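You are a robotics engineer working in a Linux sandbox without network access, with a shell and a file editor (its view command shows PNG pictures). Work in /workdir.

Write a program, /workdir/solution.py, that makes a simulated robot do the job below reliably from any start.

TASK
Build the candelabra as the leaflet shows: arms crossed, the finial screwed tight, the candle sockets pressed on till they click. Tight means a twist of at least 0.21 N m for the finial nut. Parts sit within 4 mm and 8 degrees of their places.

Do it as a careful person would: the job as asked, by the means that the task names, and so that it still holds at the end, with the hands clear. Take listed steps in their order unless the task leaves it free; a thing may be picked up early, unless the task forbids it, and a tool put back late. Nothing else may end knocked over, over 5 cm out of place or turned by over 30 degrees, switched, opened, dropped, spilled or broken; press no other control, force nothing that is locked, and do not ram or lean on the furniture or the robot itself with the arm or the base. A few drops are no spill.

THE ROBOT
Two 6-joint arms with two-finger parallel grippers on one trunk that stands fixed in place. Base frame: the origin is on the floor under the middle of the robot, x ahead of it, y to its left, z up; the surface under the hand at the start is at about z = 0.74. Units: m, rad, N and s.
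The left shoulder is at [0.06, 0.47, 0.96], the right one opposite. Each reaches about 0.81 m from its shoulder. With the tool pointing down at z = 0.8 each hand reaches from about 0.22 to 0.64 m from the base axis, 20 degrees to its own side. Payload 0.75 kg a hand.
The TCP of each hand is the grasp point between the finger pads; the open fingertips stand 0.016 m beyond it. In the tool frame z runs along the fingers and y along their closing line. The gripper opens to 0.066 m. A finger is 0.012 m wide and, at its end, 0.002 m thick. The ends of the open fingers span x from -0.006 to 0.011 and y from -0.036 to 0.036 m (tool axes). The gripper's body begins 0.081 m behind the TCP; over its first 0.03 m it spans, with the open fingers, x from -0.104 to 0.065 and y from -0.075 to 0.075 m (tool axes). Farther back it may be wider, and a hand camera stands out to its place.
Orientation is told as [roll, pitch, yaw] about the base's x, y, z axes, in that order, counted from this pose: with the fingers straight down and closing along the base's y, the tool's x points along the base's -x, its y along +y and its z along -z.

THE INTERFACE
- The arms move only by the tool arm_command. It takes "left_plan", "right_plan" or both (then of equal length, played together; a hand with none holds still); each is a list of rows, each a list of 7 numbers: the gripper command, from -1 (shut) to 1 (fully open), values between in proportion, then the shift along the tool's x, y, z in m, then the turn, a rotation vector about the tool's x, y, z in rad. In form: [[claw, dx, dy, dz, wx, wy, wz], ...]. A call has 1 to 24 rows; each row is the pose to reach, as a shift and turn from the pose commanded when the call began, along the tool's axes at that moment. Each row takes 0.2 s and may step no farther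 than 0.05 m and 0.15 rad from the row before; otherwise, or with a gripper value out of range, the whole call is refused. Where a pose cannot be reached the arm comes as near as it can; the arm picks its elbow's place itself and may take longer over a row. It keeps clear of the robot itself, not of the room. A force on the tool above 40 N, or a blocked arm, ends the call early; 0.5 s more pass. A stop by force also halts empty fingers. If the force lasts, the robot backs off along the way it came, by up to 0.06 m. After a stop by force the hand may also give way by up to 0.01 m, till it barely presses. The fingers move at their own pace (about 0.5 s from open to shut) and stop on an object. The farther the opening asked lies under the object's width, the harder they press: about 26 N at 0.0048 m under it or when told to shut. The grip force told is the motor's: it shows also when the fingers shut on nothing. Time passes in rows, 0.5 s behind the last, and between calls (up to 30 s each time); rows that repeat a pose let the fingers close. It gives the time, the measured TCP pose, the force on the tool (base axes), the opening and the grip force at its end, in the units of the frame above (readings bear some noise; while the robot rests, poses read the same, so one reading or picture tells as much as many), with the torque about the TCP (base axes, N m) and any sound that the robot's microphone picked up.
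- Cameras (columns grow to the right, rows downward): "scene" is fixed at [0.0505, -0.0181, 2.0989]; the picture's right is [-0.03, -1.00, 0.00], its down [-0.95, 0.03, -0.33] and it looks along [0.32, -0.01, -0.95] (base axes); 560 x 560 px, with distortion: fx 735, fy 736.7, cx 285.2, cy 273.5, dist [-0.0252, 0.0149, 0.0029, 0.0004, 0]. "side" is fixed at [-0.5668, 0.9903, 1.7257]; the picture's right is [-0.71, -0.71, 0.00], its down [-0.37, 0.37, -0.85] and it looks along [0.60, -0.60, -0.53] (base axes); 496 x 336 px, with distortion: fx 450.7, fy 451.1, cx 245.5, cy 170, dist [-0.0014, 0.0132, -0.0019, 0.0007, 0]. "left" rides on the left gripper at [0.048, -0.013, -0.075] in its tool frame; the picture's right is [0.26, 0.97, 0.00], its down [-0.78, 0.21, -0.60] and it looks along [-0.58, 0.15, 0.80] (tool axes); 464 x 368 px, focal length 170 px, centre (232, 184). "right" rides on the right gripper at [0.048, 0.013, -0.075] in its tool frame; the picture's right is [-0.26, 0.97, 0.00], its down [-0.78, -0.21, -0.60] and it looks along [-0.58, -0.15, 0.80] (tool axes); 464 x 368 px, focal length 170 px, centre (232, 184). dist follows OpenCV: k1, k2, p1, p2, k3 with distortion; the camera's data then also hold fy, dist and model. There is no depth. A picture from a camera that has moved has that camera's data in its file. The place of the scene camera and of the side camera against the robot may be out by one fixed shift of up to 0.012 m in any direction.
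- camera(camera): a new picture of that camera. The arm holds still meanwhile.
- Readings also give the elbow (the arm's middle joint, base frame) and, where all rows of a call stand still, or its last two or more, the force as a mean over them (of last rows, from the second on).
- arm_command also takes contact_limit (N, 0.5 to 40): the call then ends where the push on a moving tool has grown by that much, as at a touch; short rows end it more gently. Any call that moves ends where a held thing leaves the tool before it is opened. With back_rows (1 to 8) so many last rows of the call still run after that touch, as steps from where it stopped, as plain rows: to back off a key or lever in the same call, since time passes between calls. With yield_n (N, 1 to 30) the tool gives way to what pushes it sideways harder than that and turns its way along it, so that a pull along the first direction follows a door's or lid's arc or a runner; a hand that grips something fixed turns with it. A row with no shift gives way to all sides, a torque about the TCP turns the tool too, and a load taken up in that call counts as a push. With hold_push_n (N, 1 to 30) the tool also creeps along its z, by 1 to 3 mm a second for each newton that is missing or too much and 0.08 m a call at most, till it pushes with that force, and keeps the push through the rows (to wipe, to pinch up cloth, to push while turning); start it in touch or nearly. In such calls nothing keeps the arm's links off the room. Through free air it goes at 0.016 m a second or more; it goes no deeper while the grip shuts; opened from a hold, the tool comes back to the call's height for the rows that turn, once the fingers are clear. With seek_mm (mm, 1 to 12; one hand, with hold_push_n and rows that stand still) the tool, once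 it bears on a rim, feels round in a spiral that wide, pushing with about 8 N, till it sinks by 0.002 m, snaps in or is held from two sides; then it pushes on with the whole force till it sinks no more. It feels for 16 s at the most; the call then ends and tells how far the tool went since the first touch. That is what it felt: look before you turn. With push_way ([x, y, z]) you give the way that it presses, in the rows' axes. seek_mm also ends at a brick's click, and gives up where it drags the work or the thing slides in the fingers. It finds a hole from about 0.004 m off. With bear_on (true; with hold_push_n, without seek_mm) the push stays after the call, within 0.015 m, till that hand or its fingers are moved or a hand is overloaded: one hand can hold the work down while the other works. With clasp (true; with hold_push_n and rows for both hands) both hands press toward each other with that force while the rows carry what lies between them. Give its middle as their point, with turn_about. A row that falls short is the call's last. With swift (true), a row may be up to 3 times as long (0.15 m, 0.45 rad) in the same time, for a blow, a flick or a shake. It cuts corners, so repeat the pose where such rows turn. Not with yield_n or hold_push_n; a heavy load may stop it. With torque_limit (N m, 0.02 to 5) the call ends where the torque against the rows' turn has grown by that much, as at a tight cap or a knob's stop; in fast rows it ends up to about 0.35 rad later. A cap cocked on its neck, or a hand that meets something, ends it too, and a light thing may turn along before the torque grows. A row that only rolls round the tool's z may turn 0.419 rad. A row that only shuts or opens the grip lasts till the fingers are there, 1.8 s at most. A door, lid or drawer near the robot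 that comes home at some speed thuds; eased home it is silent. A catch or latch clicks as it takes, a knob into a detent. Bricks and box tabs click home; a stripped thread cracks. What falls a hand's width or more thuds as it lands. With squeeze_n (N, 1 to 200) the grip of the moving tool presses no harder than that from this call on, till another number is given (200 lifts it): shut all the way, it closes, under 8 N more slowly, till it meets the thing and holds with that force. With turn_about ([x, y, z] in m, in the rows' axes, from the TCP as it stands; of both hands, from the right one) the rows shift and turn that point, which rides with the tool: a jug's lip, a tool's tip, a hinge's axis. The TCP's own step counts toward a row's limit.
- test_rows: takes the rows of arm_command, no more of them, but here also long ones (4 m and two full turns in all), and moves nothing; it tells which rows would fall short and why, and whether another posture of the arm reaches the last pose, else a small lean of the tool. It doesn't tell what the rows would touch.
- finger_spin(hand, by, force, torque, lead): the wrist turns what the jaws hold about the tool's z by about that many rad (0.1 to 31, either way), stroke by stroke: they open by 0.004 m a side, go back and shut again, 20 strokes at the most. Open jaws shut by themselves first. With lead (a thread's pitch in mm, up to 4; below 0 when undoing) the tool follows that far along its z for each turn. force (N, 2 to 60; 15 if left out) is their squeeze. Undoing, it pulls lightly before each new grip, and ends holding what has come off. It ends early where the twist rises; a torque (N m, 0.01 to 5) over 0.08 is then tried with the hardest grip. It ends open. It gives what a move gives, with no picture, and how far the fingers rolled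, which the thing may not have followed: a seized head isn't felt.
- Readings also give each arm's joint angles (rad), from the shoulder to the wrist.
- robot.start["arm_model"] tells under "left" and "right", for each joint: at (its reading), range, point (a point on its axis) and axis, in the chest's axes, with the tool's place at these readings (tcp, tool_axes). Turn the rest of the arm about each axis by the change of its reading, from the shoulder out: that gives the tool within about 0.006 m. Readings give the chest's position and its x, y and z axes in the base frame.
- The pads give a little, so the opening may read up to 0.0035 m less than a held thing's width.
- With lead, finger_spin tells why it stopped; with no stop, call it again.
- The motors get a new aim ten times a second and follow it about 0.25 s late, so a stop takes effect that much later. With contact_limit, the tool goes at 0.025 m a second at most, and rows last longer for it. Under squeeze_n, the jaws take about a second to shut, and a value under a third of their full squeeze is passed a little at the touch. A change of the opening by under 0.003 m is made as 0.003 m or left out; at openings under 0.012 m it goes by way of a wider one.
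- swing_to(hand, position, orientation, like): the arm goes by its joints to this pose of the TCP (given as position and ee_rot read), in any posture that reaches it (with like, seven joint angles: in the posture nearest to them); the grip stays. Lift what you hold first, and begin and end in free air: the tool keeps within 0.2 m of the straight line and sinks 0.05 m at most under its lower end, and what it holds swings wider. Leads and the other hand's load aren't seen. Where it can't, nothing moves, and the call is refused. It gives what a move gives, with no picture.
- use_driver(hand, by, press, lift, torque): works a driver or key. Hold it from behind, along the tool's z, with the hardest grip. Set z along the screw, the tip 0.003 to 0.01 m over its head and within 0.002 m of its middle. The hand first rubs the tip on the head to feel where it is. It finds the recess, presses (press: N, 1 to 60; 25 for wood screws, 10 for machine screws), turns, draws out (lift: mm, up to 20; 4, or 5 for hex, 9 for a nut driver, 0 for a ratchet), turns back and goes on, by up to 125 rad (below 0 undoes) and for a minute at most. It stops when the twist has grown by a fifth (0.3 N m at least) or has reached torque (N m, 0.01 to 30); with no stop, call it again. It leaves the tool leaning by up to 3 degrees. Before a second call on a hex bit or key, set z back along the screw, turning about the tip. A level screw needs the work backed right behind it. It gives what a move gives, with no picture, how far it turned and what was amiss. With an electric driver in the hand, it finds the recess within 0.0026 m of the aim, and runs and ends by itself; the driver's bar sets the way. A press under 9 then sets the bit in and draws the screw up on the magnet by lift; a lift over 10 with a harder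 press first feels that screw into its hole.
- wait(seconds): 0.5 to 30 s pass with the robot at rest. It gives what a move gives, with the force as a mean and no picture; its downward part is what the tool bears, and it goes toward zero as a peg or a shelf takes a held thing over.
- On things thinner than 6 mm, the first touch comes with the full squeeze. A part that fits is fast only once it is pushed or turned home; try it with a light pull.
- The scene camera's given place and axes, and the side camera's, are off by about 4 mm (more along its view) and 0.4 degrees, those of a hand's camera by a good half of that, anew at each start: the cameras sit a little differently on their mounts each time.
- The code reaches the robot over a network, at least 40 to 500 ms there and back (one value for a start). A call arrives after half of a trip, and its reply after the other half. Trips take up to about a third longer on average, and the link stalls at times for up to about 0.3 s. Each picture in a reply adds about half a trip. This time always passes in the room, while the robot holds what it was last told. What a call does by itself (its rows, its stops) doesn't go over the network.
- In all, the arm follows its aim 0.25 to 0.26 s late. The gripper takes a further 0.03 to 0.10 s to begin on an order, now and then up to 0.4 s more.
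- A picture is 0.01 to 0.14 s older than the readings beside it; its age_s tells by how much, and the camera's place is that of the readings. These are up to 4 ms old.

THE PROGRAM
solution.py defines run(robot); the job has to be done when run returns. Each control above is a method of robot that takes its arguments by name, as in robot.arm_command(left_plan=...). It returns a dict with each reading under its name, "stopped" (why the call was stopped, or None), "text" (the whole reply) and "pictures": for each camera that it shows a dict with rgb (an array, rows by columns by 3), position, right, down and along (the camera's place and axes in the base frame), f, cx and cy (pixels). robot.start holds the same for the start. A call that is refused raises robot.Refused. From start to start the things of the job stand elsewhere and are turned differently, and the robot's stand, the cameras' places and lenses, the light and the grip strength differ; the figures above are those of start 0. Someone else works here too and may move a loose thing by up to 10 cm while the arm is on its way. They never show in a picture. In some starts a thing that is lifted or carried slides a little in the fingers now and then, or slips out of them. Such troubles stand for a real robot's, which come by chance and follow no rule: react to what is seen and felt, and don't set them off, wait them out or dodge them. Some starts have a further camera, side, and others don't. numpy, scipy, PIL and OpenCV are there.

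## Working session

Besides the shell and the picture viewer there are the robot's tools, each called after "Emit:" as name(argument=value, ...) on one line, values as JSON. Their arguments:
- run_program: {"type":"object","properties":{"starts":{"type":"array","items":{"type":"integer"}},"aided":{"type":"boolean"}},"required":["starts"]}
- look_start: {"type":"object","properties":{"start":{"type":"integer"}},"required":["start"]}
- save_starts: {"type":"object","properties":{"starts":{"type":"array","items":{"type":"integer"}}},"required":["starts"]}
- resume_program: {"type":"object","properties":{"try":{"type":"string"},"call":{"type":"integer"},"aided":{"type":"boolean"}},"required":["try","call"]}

Start 0 reads:
time: 0.0
left_position: [0.35, 0.0391, 0.9958]
left_ee_rot: [0.016, 0.01, -0.005]
left_ft_force: [0.5, 0.0, -0.1]
left_wrist_torque: [0.0, -0.03, -0.02]
left_gripper_width: 0.066
left_gripper_force: 0.1
left_joint angles: [0.977, 0.627, 0.0, 0.852, 0.0, 1.682, 0.972]
left_elbow: [0.185, 0.2841, 1.168]
right_position: [0.3458, -0.2999, 0.9931]
right_ee_rot: [-0.005, 0.012, 0.002]
right_ft_force: [-0.7, 0.6, -0.1]
right_wrist_torque: [-0.01, -0.02, 0.01]
right_gripper_width: 0.066
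right_gripper_force: 0.1
right_joint angles: [0.536, -0.052, 0.0, 1.859, 0.002, 1.349, 0.532]
right_elbow: [0.097, -0.448, 1.2629]
chest position: [0.0001, -0.0, 0.96]
chest axes: [[1.0, -0.0002, 0.0], [0.0002, 1.0, 0.0], [0.0, 0.0, 1.0]]
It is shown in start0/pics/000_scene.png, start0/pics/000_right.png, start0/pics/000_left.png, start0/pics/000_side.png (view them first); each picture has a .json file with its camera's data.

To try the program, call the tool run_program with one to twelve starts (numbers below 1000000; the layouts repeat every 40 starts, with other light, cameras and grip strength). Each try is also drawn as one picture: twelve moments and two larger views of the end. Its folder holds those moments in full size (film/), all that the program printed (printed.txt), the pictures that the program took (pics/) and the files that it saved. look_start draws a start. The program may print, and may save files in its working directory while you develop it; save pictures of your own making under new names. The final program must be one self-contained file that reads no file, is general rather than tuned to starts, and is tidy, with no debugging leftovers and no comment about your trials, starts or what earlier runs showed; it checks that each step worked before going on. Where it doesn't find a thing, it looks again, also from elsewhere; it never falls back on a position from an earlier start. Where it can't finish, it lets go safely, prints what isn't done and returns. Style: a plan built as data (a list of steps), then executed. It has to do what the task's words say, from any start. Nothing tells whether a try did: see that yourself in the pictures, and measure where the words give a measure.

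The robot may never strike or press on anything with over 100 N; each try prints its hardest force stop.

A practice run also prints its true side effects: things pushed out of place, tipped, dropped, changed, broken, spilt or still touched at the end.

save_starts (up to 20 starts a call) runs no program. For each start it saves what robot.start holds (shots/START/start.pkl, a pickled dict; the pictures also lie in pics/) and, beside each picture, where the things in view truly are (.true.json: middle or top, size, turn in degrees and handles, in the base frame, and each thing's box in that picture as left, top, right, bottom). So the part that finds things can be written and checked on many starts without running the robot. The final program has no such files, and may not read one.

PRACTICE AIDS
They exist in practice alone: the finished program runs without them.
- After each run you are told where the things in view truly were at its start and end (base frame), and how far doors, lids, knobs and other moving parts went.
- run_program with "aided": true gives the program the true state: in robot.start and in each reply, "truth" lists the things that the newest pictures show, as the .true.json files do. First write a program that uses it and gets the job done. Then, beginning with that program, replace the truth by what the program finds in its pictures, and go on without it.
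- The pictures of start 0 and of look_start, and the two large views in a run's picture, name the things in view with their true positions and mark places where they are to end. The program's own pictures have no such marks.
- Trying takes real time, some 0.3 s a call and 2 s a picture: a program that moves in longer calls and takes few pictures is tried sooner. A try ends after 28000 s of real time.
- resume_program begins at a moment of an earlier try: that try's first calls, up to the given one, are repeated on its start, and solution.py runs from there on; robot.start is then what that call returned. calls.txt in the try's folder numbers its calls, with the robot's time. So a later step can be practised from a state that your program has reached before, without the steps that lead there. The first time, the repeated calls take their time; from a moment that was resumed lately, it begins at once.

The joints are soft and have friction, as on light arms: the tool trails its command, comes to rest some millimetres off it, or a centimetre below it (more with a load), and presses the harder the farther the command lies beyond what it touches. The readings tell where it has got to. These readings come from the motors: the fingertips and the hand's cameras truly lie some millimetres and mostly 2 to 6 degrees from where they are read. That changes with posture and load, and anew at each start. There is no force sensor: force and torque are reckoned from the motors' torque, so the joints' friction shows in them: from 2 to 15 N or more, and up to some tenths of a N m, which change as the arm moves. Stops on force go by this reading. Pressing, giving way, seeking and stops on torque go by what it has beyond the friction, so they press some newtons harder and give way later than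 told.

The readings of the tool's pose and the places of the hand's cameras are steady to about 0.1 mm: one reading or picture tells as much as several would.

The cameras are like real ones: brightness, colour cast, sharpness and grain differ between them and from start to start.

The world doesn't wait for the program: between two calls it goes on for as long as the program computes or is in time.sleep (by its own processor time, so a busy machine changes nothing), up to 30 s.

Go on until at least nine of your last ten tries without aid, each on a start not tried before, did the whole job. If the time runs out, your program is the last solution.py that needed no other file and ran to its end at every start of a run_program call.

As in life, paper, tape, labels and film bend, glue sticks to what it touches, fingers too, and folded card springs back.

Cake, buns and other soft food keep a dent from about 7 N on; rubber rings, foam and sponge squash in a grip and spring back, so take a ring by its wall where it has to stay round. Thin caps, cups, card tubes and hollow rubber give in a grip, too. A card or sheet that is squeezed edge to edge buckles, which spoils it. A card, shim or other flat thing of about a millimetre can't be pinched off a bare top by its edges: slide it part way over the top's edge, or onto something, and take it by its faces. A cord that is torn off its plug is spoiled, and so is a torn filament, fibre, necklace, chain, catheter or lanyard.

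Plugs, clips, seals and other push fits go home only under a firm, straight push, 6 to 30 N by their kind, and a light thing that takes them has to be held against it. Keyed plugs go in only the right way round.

```bash
cd /workdir; ls -laR . | head -60; cat start0/pics/*.json | head -150; nproc; free -g
```

```text
.:
total 16
drwxr-xr-x  4 agent agent 4096 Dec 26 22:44 .
drwxr-xr-x 22 root  root  4096 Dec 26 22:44 ..
drwxr-xr-x  2 agent agent 4096 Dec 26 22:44 pics
drwxr-xr-x  3 agent agent 4096 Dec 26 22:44 start0

./pics:
total 8
drwxr-xr-x 2 agent agent 4096 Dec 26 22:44 .
drwxr-xr-x 4 agent agent 4096 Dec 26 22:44 ..

./start0:
total 12
drwxr-xr-x 3 agent agent 4096 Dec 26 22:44 .
drwxr-xr-x 4 agent agent 4096 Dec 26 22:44 ..
drwxr-xr-x 2 agent agent 4096 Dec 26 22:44 pics

./start0/pics:
total 1156
drwxr-xr-x 2 agent agent   4096 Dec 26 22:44 .
drwxr-xr-x 3 agent agent   4096 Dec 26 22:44 ..
-rw-r--r-- 1 agent agent    198 Jan  1  1970 000_left.json
-rw-r--r-- 1 agent agent 266356 Jan  1  1970 000_left.png
-rw-r--r-- 1 agent agent    198 Jan  1  1970 000_right.json
-rw-r--r-- 1 agent agent 222013 Jan  1  1970 000_right.png
-rw-r--r-- 1 agent agent    278 Jan  1  1970 000_scene.json
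-rw-r--r-- 1 agent agent 434533 Jan  1  1970 000_scene.png
-rw-r--r-- 1 agent agent    279 Jan  1  1970 000_side.json
-rw-r--r-- 1 agent agent 224877 Jan  1  1970 000_side.png
{"position": [0.3026, 0.0255, 1.0717], "right": [-0.2498, 0.9681, 0.0191], "down": [0.7833, 0.1905, 0.5917], "along": [0.5692, 0.1628, -0.8059], "f": 169.6, "cx": 232.0, "cy": 184.0, "age_s": 0.117}{"position": [0.299, -0.2869, 1.0687], "right": [0.256, 0.9667, -0.007], "down": [0.7827, -0.2029, 0.5883], "along": [0.5673, -0.1561, -0.8086], "f": 169.6, "cx": 232.0, "cy": 184.0, "age_s": 0.115}{"position": [0.0505, -0.0181, 2.0989], "right": [-0.0322, -0.9995, 0.0], "down": [-0.9452, 0.0305, -0.3251], "along": [0.3249, -0.0105, -0.9457], "f": 735.0, "cx": 285.2, "cy": 273.5, "fy": 736.7, "dist": [-0.0252, 0.0149, 0.0029, 0.0004, 0], "model": "radial", "age_s": 0.096}{"position": [-0.5668, 0.9903, 1.7257], "right": [-0.7065, -0.7077, 0.0], "down": [-0.3734, 0.3727, -0.8495], "along": [0.6012, -0.6001, -0.5276], "f": 450.7, "cx": 245.5, "cy": 170.0, "fy": 451.1, "dist": [-0.0014, 0.0132, -0.0019, 0.0007, 0], "model": "radial", "age_s": 0.107}2
               total        used        free      shared  buff/cache   available
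Mem:               3           0           3           0           0           3
Swap:              0           0           0
```

View /workdir/start0/pics/000_scene.png

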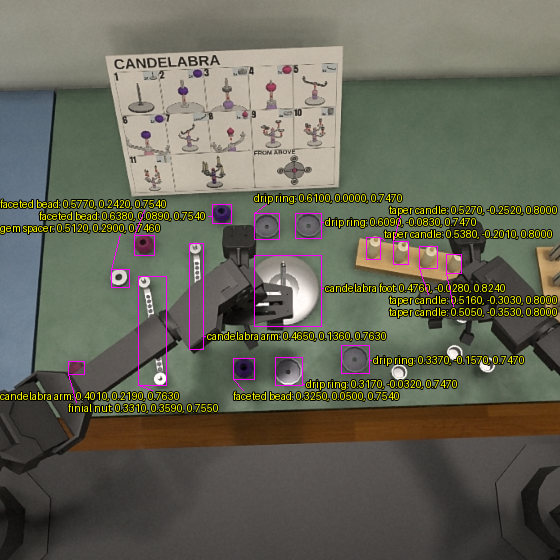

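View /workdir/start0/pics/000_right.png

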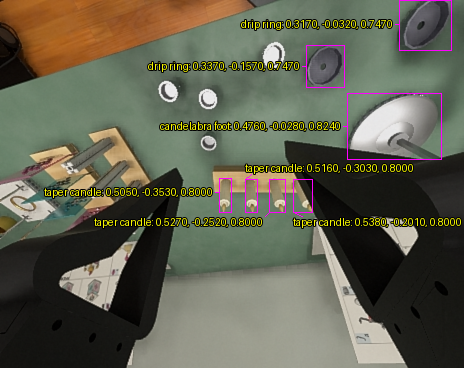

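View /workdir/start0/pics/000_left.png

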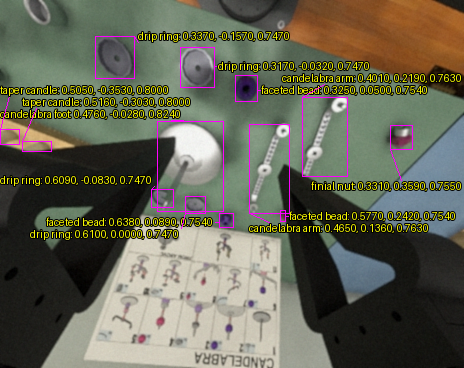

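View /workdir/start0/pics/000_side.png

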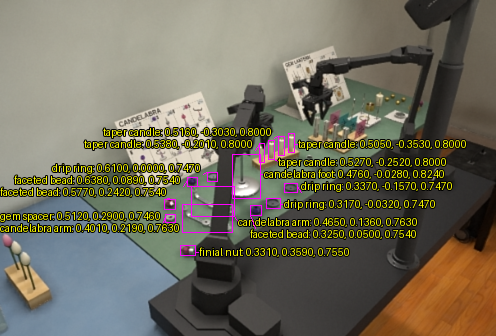

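Emit:
save_starts(starts=[0,1,2,3,4,5,6,7,8,9,10,11,12,13,14,15,16,17,18,19])

```text
shots/0: start.pkl, pics/000_scene.true.json, pics/000_right.true.json, pics/000_left.true.json, pics/000_side.true.json
shots/1: start.pkl, pics/000_scene.true.json, pics/000_right.true.json, pics/000_left.true.json, pics/000_side.true.json
shots/2: start.pkl, pics/000_scene.true.json, pics/000_right.true.json, pics/000_left.true.json, pics/000_side.true.json
shots/3: start.pkl, pics/000_scene.true.json, pics/000_right.true.json, pics/000_left.true.json, pics/000_side.true.json
shots/4: start.pkl, pics/000_scene.true.json, pics/000_right.true.json, pics/000_left.true.json, pics/000_side.true.json
shots/5: start.pkl, pics/000_scene.true.json, pics/000_right.true.json, pics/000_left.true.json, pics/000_side.true.json
shots/6: start.pkl, pics/000_scene.true.json, pics/000_right.true.json, pics/000_left.true.json, pics/000_side.true.json
shots/7: start.pkl, pics/000_scene.true.json, pics/000_right.true.json, pics/000_left.true.json, pics/000_side.true.json
shots/8: start.pkl, pics/000_scene.true.json, pics/000_right.true.json, pics/000_left.true.json, pics/000_side.true.json
shots/9: start.pkl, pics/000_scene.true.json, pics/000_right.true.json, pics/000_left.true.json, pics/000_side.true.json
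shots/10: start.pkl, pics/000_scene.true.json, pics/000_right.true.json, pics/000_left.true.json, pics/000_side.true.json
shots/11: start.pkl, pics/000_scene.true.json, pics/000_right.true.json, pics/000_left.true.json, pics/000_side.true.json
shots/12: start.pkl, pics/000_scene.true.json, pics/000_right.true.json, pics/000_left.true.json, pics/000_side.true.json
shots/13: start.pkl, pics/000_scene.true.json, pics/000_right.true.json, pics/000_left.true.json, pics/000_side.true.json
shots/14: start.pkl, pics/000_scene.true.json, pics/000_right.true.json, pics/000_left.true.json, pics/000_side.true.json
shots/15: start.pkl, pics/000_scene.true.json, pics/000_right.true.json, pics/000_left.true.json, pics/000_side.true.json
shots/16: start.pkl, pics/000_scene.true.json, pics/000_right.true.json, pics/000_left.true.json, pics/000_side.true.json
shots/17: start.pkl, pics/000_scene.true.json, pics/000_right.true.json, pics/000_left.true.json, pics/000_side.true.json
shots/18: start.pkl, pics/000_scene.true.json, pics/000_right.true.json, pics/000_left.true.json, pics/000_side.true.json
shots/19: start.pkl, pics/000_scene.true.json, pics/000_right.true.json, pics/000_left.true.json, pics/000_side.true.json
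```

```bash
cd /workdir; ls -R shots | head -40; python3 -c "import sys,numpy,scipy,cv2,PIL;print(sys.version,numpy.__version__,scipy.__version__,cv2.__version__,PIL.__version__)"; pip list 2>/dev/null; which gcc g++ cc
```

```text
shots:
0
1
10
11
12
13
14
15
16
17
18
19
2
3
4
5
6
7
8
9

shots/0:
pics
start.pkl

shots/0/pics:
000_left.json
000_left.png
000_left.true.json
000_right.json
000_right.png
000_right.true.json
000_scene.json
000_scene.png
000_scene.true.json
000_side.json
000_side.png
000_side.true.json

3.13.15 (main, Aug  5 2026, 12:25:43) [GCC 15.3.0] 2.3.5 1.16.1 4.12.0 12.3.0which: no gcc in (/usr/local/sbin:/usr/local/bin:/usr/sbin:/usr/bin:/sbin:/bin)
which: no g++ in (/usr/local/sbin:/usr/local/bin:/usr/sbin:/usr/bin:/sbin:/bin)
which: no cc in (/usr/local/sbin:/usr/local/bin:/usr/sbin:/usr/bin:/sbin:/bin)
```

```bash
cd /workdir; cat shots/0/pics/000_scene.true.json; echo; python3 -c "
import pickle
s=pickle.load(open('shots/0/start.pkl','rb'))
for k,v in s.items():
    if k=='pictures':
        for c,p in v.items(): print(c,{a:(b if a!='rgb' else b.shape) for a,b in p.items()})
    else: print(k,repr(v))
"
```

```text
{"time_s": 0.0, "things": [{"name": "candelabra foot", "centre": [0.476, -0.028, 0.824], "size": [0.14, 0.14, 0.169], "yaw": 102.0, "tilt": 0, "foot_top_z": [0.74, 0.909], "box": [254, 255, 321, 326]}, {"name": "faceted bead", "centre": [0.638, 0.089, 0.754], "size": [0.038, 0.036, 0.028], "yaw": 77.0, "tilt": 0, "foot_top_z": [0.74, 0.768], "box": [212, 204, 231, 223]}, {"name": "gem spacer", "centre": [0.512, 0.29, 0.746], "size": [0.032, 0.03, 0.013], "yaw": 156.0, "tilt": 0, "foot_top_z": [0.74, 0.753], "box": [111, 269, 129, 287]}, {"name": "faceted bead", "centre": [0.577, 0.242, 0.754], "size": [0.038, 0.036, 0.028], "yaw": 170.0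, "tilt": 0, "foot_top_z": [0.74, 0.768], "box": [134, 235, 154, 255]}, {"name": "candelabra arm", "centre": [0.465, 0.136, 0.763], "size": [0.212, 0.029, 0.047], "yaw": 2.0, "tilt": 0, "foot_top_z": [0.74, 0.787], "box": [189, 243, 203, 349]}, {"name": "faceted bead", "centre": [0.325, 0.05, 0.754], "size": [0.038, 0.036, 0.028], "yaw": 138.0, "tilt": 0, "foot_top_z": [0.74, 0.768], "box": [233, 358, 254, 379]}, {"name": "candelabra arm", "centre": [0.401, 0.219, 0.763], "size": [0.212, 0.029, 0.047], "yaw": 10.0, "tilt": 0, "foot_top_z": [0.74, 0.787], "box": [138, 276, 166, 385]}, {"name": "drip ring", "centre": [0.337, -0.157, 0.747], "size": [0.052, 0.052, 0.014], "yaw": -95.0, "tilt": 0, "foot_top_z": [0.74, 0.754], "box": [341, 345, 369, 373]}, {"name": "taper candle", "centre": [0.538, -0.201, 0.8], "size": [0.02, 0.02, 0.109], "yaw": -102.0, "tilt": 0, "foot_top_z": [0.746, 0.855], "box": [366, 237, 380, 259]}, {"name": "drip ring", "centre": [0.609, -0.083, 0.747], "size": [0.052, 0.052, 0.014], "yaw": -5.0, "tilt": 0, "foot_top_z": [0.74, 0.754], "box": [295, 213, 321, 238]}, {"name": "taper candle", "centre": [0.527, -0.252, 0.8], "size": [0.02, 0.02, 0.109], "yaw": -102.0, "tilt": 0, "foot_top_z": [0.746, 0.855], "box": [393, 241, 408, 264]}, {"name": "drip ring", "centre": [0.317, -0.032, 0.747], "size": [0.052, 0.052, 0.014], "yaw": 162.0, "tilt": 0, "foot_top_z": [0.74, 0.754], "box": [275, 357, 302, 385]}, {"name": "taper candle", "centre": [0.516, -0.303, 0.8], "size": [0.02, 0.02, 0.109], "yaw": -102.0, "tilt": 0, "foot_top_z": [0.746, 0.855], "box": [419, 246, 437, 268]}, {"name": "drip ring", "centre": [0.61, 0.0, 0.747], "size": [0.052, 0.052, 0.014], "yaw": 157.0, "tilt": 0, "foot_top_z": [0.74, 0.754], "box": [254, 213, 279, 239]}, {"name": "taper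 candle", "centre": [0.505, -0.353, 0.8], "size": [0.02, 0.02, 0.109], "yaw": -102.0, "tilt": 0, "foot_top_z": [0.746, 0.855], "box": [446, 254, 461, 273]}, {"name": "finial nut", "centre": [0.331, 0.359, 0.755], "size": [0.03, 0.03, 0.044], "yaw": -145.0, "tilt": 90, "foot_top_z": [0.74, 0.77], "box": [68, 361, 84, 374]}]}
stopped None
text 'time: 0.0\nleft_position: [0.35, 0.0391, 0.9958]\nleft_ee_rot: [0.016, 0.01, -0.005]\nleft_ft_force: [0.5, 0.0, -0.1]\nleft_wrist_torque: [0.0, -0.03, -0.02]\nleft_gripper_width: 0.066\nleft_gripper_force: 0.1\nleft_joint angles: [0.977, 0.627, 0.0, 0.852, 0.0, 1.682, 0.972]\nleft_elbow: [0.185, 0.2841, 1.168]\nright_position: [0.3458, -0.2999, 0.9931]\nright_ee_rot: [-0.005, 0.012, 0.002]\nright_ft_force: [-0.7, 0.6, -0.1]\nright_wrist_torque: [-0.01, -0.02, 0.01]\nright_gripper_width: 0.066\nright_gripper_force: 0.1\nright_joint angles: [0.536, -0.052, 0.0, 1.859, 0.002, 1.349, 0.532]\nright_elbow: [0.097, -0.448, 1.2629]\nchest position: [0.0001, -0.0, 0.96]\nchest axes: [[1.0, -0.0002, 0.0], [0.0002, 1.0, 0.0], [0.0, 0.0, 1.0]]'
time 0.0
left_position [0.35, 0.0391, 0.9958]
left_ee_rot [0.016, 0.01, -0.005]
left_ft_force [0.5, 0.0, -0.1]
left_wrist_torque [0.0, -0.03, -0.02]
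left_gripper_width 0.066
left_gripper_force 0.1
left_joint angles [0.977, 0.627, 0.0, 0.852, 0.0, 1.682, 0.972]
left_elbow [0.185, 0.2841, 1.168]
right_position [0.3458, -0.2999, 0.9931]
right_ee_rot [-0.005, 0.012, 0.002]
right_ft_force [-0.7, 0.6, -0.1]
right_wrist_torque [-0.01, -0.02, 0.01]
right_gripper_width 0.066
right_gripper_force 0.1
right_joint angles [0.536, -0.052, 0.0, 1.859, 0.002, 1.349, 0.532]
right_elbow [0.097, -0.448, 1.2629]
chest position [0.0001, -0.0, 0.96]
chest axes [[1.0, -0.0002, 0.0], [0.0002, 1.0, 0.0], [0.0, 0.0, 1.0]]
scene {'position': array([ 0.0505, -0.0181,  2.0989]), 'right': array([-0.0322, -0.9995,  0.    ]), 'down': array([-0.9452,  0.0305, -0.3251]), 'along': array([ 0.3249, -0.0105, -0.9457]), 'f': 735.0, 'cx': 285.2, 'cy': 273.5, 'fy': 736.7, 'dist': array([-0.0252,  0.0149,  0.0029,  0.0004,  0.    ]), 'model': 'radial', 'age_s': 0.096, 'rgb': (560, 560, 3)}
right {'position': array([ 0.299 , -0.2869,  1.0687]), 'right': array([ 0.256 ,  0.9667, -0.007 ]), 'down': array([ 0.7827, -0.2029,  0.5883]), 'along': array([ 0.5673, -0.1561, -0.8086]), 'f': 169.6, 'cx': 232.0, 'cy': 184.0, 'age_s': 0.115, 'rgb': (368, 464, 3)}
left {'position': array([0.3026, 0.0255, 1.0717]), 'right': array([-0.2498,  0.9681,  0.0191]), 'down': array([0.7833, 0.1905, 0.5917]), 'along': array([ 0.5692,  0.1628, -0.8059]), 'f': 169.6, 'cx': 232.0, 'cy': 184.0, 'age_s': 0.117, 'rgb': (368, 464, 3)}
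side {'position': array([-0.5668,  0.9903,  1.7257]), 'right': array([-0.7065, -0.7077,  0.    ]), 'down': array([-0.3734,  0.3727, -0.8495]), 'along': array([ 0.6012, -0.6001, -0.5276]), 'f': 450.7, 'cx': 245.5, 'cy': 170.0, 'fy': 451.1, 'dist': array([-0.0014,  0.0132, -0.0019,  0.0007,  0.    ]), 'model': 'radial', 'age_s': 0.107, 'rgb': (336, 496, 3)}
arm_model {'left': {'at': [0.97826, 0.62727, 0.00017, 0.85102, 0.00052, 1.68232, 0.9725], 'range': [[-3.05433, 3.05433], [-1.81514, 1.22173], [0.0, 0.0], [0.03491, 3.10669], [-3.05433, 3.05433], [-1.8326, 2.19911], [-3.05433, 3.05433]], 'point': [[0.06, 0.47, -0.048], [0.06, 0.47, 0.0], [0.06, 0.47, 0.0], [0.1853, 0.2839, 0.2079], [0.2965, 0.1188, 0.2264], [0.3521, 0.0362, 0.2357], [0.351, 0.0378, 0.1309]], 'axis': [[0.0, 0.0, -1.0], [0.8295, 0.5585, 0.0], [0.0, 0.0, 0.0], [0.8295, 0.5585, 0.0], [-0.5561, 0.8259, -0.0924], [0.8295, 0.5585, -0.0005], [0.011, -0.0155, 0.9998]], 'slides': [False, False, False, False, False, False, False], 'tcp': [0.35, 0.0393, 0.0359], 'tool_axes': [[-0.9999, 0.0048, 0.0103], [0.005, 0.9999, 0.0154], [-0.0102, 0.0155, -0.9998]]}, 'right': {'at': [0.53582, -0.05306, 0.0, 1.85912, 0.00175, 1.34879, 0.5332], 'range': [[-3.05433, 3.05433], [-1.81514, 1.22173], [0.0, 0.0], [0.03491, 3.10669], [-3.05433, 3.05433], [-1.8326, 2.19911], [-3.05433, 3.05433]], 'point': [[0.06, -0.47, -0.048], [0.06, -0.47, 0.0], [0.06, -0.47, 0.0], [0.0975, -0.4478, 0.3027], [0.2647, -0.3485, 0.2561], [0.3483, -0.2988, 0.2328], [0.347, -0.2994, 0.1281]], 'axis': [[0.0, 0.0, 1.0], [-0.5106, 0.8598, 0.0], [0.0, 0.0, 0.0], [-0.5106, 0.8598, 0.0], [0.8361, 0.4965, -0.2331], [-0.5102, 0.86, 0.0016], [-0.0123, -0.0054, -0.9999]], 'slides': [False, False, False, False, False, False, False], 'tcp': [0.3459, -0.2999, 0.0331],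 'tool_axes': [[-0.9999, -0.0015, 0.0115], [-0.0016, 1.0, -0.0054], [-0.0115, -0.0054, -0.9999]]}}
```

Emit:
save_starts(starts=[20,21,22,23,24,25,26,27,28,29,30,31,32,33,34,35,36,37,38,39])

```text
shots/20: start.pkl, pics/000_scene.true.json, pics/000_right.true.json, pics/000_left.true.json, pics/000_side.true.json
shots/21: start.pkl, pics/000_scene.true.json, pics/000_right.true.json, pics/000_left.true.json, pics/000_side.true.json
shots/22: start.pkl, pics/000_scene.true.json, pics/000_right.true.json, pics/000_left.true.json, pics/000_side.true.json
shots/23: start.pkl, pics/000_scene.true.json, pics/000_right.true.json, pics/000_left.true.json, pics/000_side.true.json
shots/24: start.pkl, pics/000_scene.true.json, pics/000_right.true.json, pics/000_left.true.json, pics/000_side.true.json
shots/25: start.pkl, pics/000_scene.true.json, pics/000_right.true.json, pics/000_left.true.json, pics/000_side.true.json
shots/26: start.pkl, pics/000_scene.true.json, pics/000_right.true.json, pics/000_left.true.json, pics/000_side.true.json
shots/27: start.pkl, pics/000_scene.true.json, pics/000_right.true.json, pics/000_left.true.json, pics/000_side.true.json
shots/28: start.pkl, pics/000_scene.true.json, pics/000_right.true.json, pics/000_left.true.json, pics/000_side.true.json
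shots/29: start.pkl, pics/000_scene.true.json, pics/000_right.true.json, pics/000_left.true.json, pics/000_side.true.json
shots/30: start.pkl, pics/000_scene.true.json, pics/000_right.true.json, pics/000_left.true.json, pics/000_side.true.json
shots/31: start.pkl, pics/000_scene.true.json, pics/000_right.true.json, pics/000_left.true.json, pics/000_side.true.json
shots/32: start.pkl, pics/000_scene.true.json, pics/000_right.true.json, pics/000_left.true.json, pics/000_side.true.json
shots/33: start.pkl, pics/000_scene.true.json, pics/000_right.true.json, pics/000_left.true.json, pics/000_side.true.json
shots/34: start.pkl, pics/000_scene.true.json, pics/000_right.true.json, pics/000_left.true.json, pics/000_side.true.json
shots/35: start.pkl, pics/000_scene.true.json, pics/000_right.true.json, pics/000_left.true.json, pics/000_side.true.json
shots/36: start.pkl, pics/000_scene.true.json, pics/000_right.true.json, pics/000_left.true.json, pics/000_side.true.json
shots/37: start.pkl, pics/000_scene.true.json, pics/000_right.true.json, pics/000_left.true.json, pics/000_side.true.json
shots/38: start.pkl, pics/000_scene.true.json, pics/000_right.true.json, pics/000_left.true.json, pics/000_side.true.json
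shots/39: start.pkl, pics/000_scene.true.json, pics/000_right.true.json, pics/000_left.true.json, pics/000_side.true.json
```

```bash
cd /workdir; mkdir -p v; python3 -c "
import pickle,cv2,numpy as np
s=pickle.load(open('shots/0/start.pkl','rb'))
im=s['pictures']['scene']['rgb'][:,:,::-1]
cv2.imwrite('v/a.png',cv2.resize(im,None,fx=2,fy=2,interpolation=cv2.INTER_CUBIC))
cv2.imwrite('v/b.png',cv2.resize(im[40:200,100:350],None,fx=6,fy=6,interpolation=cv2.INTER_CUBIC))
ims=[]
for i in range(12):
    s=pickle.load(open(f'shots/{i}/start.pkl','rb'))
    im=s['pictures']['scene']['rgb'][:,:,::-1]
    print(i,im.shape,s['pictures']['scene']['position'],s['pictures']['scene']['f'],list(s['pictures']), s['left_position'], s['right_position'])
    ims.append(cv2.resize(im,(560,560)))
cv2.imwrite('v/c.png',np.vstack([np.hstack(ims[i*3:i*3+3]) for i in range(2)]))
cv2.imwrite('v/d.png',np.vstack([np.hstack(ims[i*3:i*3+3]) for i in range(2,4)]))
"
```

```text
0 (560, 560, 3) [ 0.0505 -0.0181  2.0989] 735.0 ['scene', 'right', 'left', 'side'] [0.35, 0.0391, 0.9958] [0.3458, -0.2999, 0.9931]
1 (560, 560, 3) [0.2963 0.2937 1.8077] 606.7 ['scene', 'right', 'left', 'side'] [0.3344, 0.1126, 1.0502] [0.3965, -0.2389, 0.9818]
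2 (560, 560, 3) [-0.0534 -0.0655  2.1025] 712.5 ['scene', 'right', 'left', 'side'] [0.3944, 0.1336, 0.9566] [0.3638, -0.2046, 1.022]
3 (560, 560, 3) [0.2326 0.1783 1.791 ] 577.8 ['scene', 'right', 'left', 'side'] [0.2805, 0.0679, 1.0639] [0.3495, -0.2284, 0.9823]
4 (560, 560, 3) [0.3098 0.1805 2.2214] 692.1 ['scene', 'right', 'left', 'side'] [0.3493, 0.0407, 0.9558] [0.4108, -0.3495, 1.081]
5 (560, 560, 3) [ 0.2878 -0.0295  1.8006] 563.9 ['scene', 'right', 'left', 'side'] [0.2597, 0.1271, 1.0717] [0.2783, -0.0756, 1.076]
6 (560, 560, 3) [0.0808 0.0174 1.7654] 536.8 ['scene', 'right', 'left', 'side'] [0.349, 0.0454, 0.9832] [0.444, -0.3927, 1.0601]
7 (560, 560, 3) [0.6941 0.0781 1.7784] 495.4 ['scene', 'right', 'left', 'side'] [0.3196, 0.1507, 1.0246] [0.3727, -0.1859, 0.9852]
8 (560, 560, 3) [0.1301 0.1623 1.8723] 552.9 ['scene', 'right', 'left', 'side'] [0.3289, 0.1294, 1.0513] [0.3949, -0.4693, 1.0353]
9 (560, 560, 3) [ 0.2472 -0.2569  1.7801] 543.7 ['scene', 'right', 'left', 'side'] [0.2693, 0.1046, 1.0668] [0.3279, -0.1299, 1.0022]
10 (560, 560, 3) [0.2075 0.0512 2.1571] 735.0 ['scene', 'right', 'left', 'side'] [0.3477, 0.0555, 1.0233] [0.3626, -0.2051, 0.981]
11 (560, 560, 3) [ 0.4611 -0.0914  1.8656] 472.0 ['scene', 'right', 'left', 'side'] [0.3332, 0.1165, 1.0102] [0.3313, -0.1196, 1.0081]
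```

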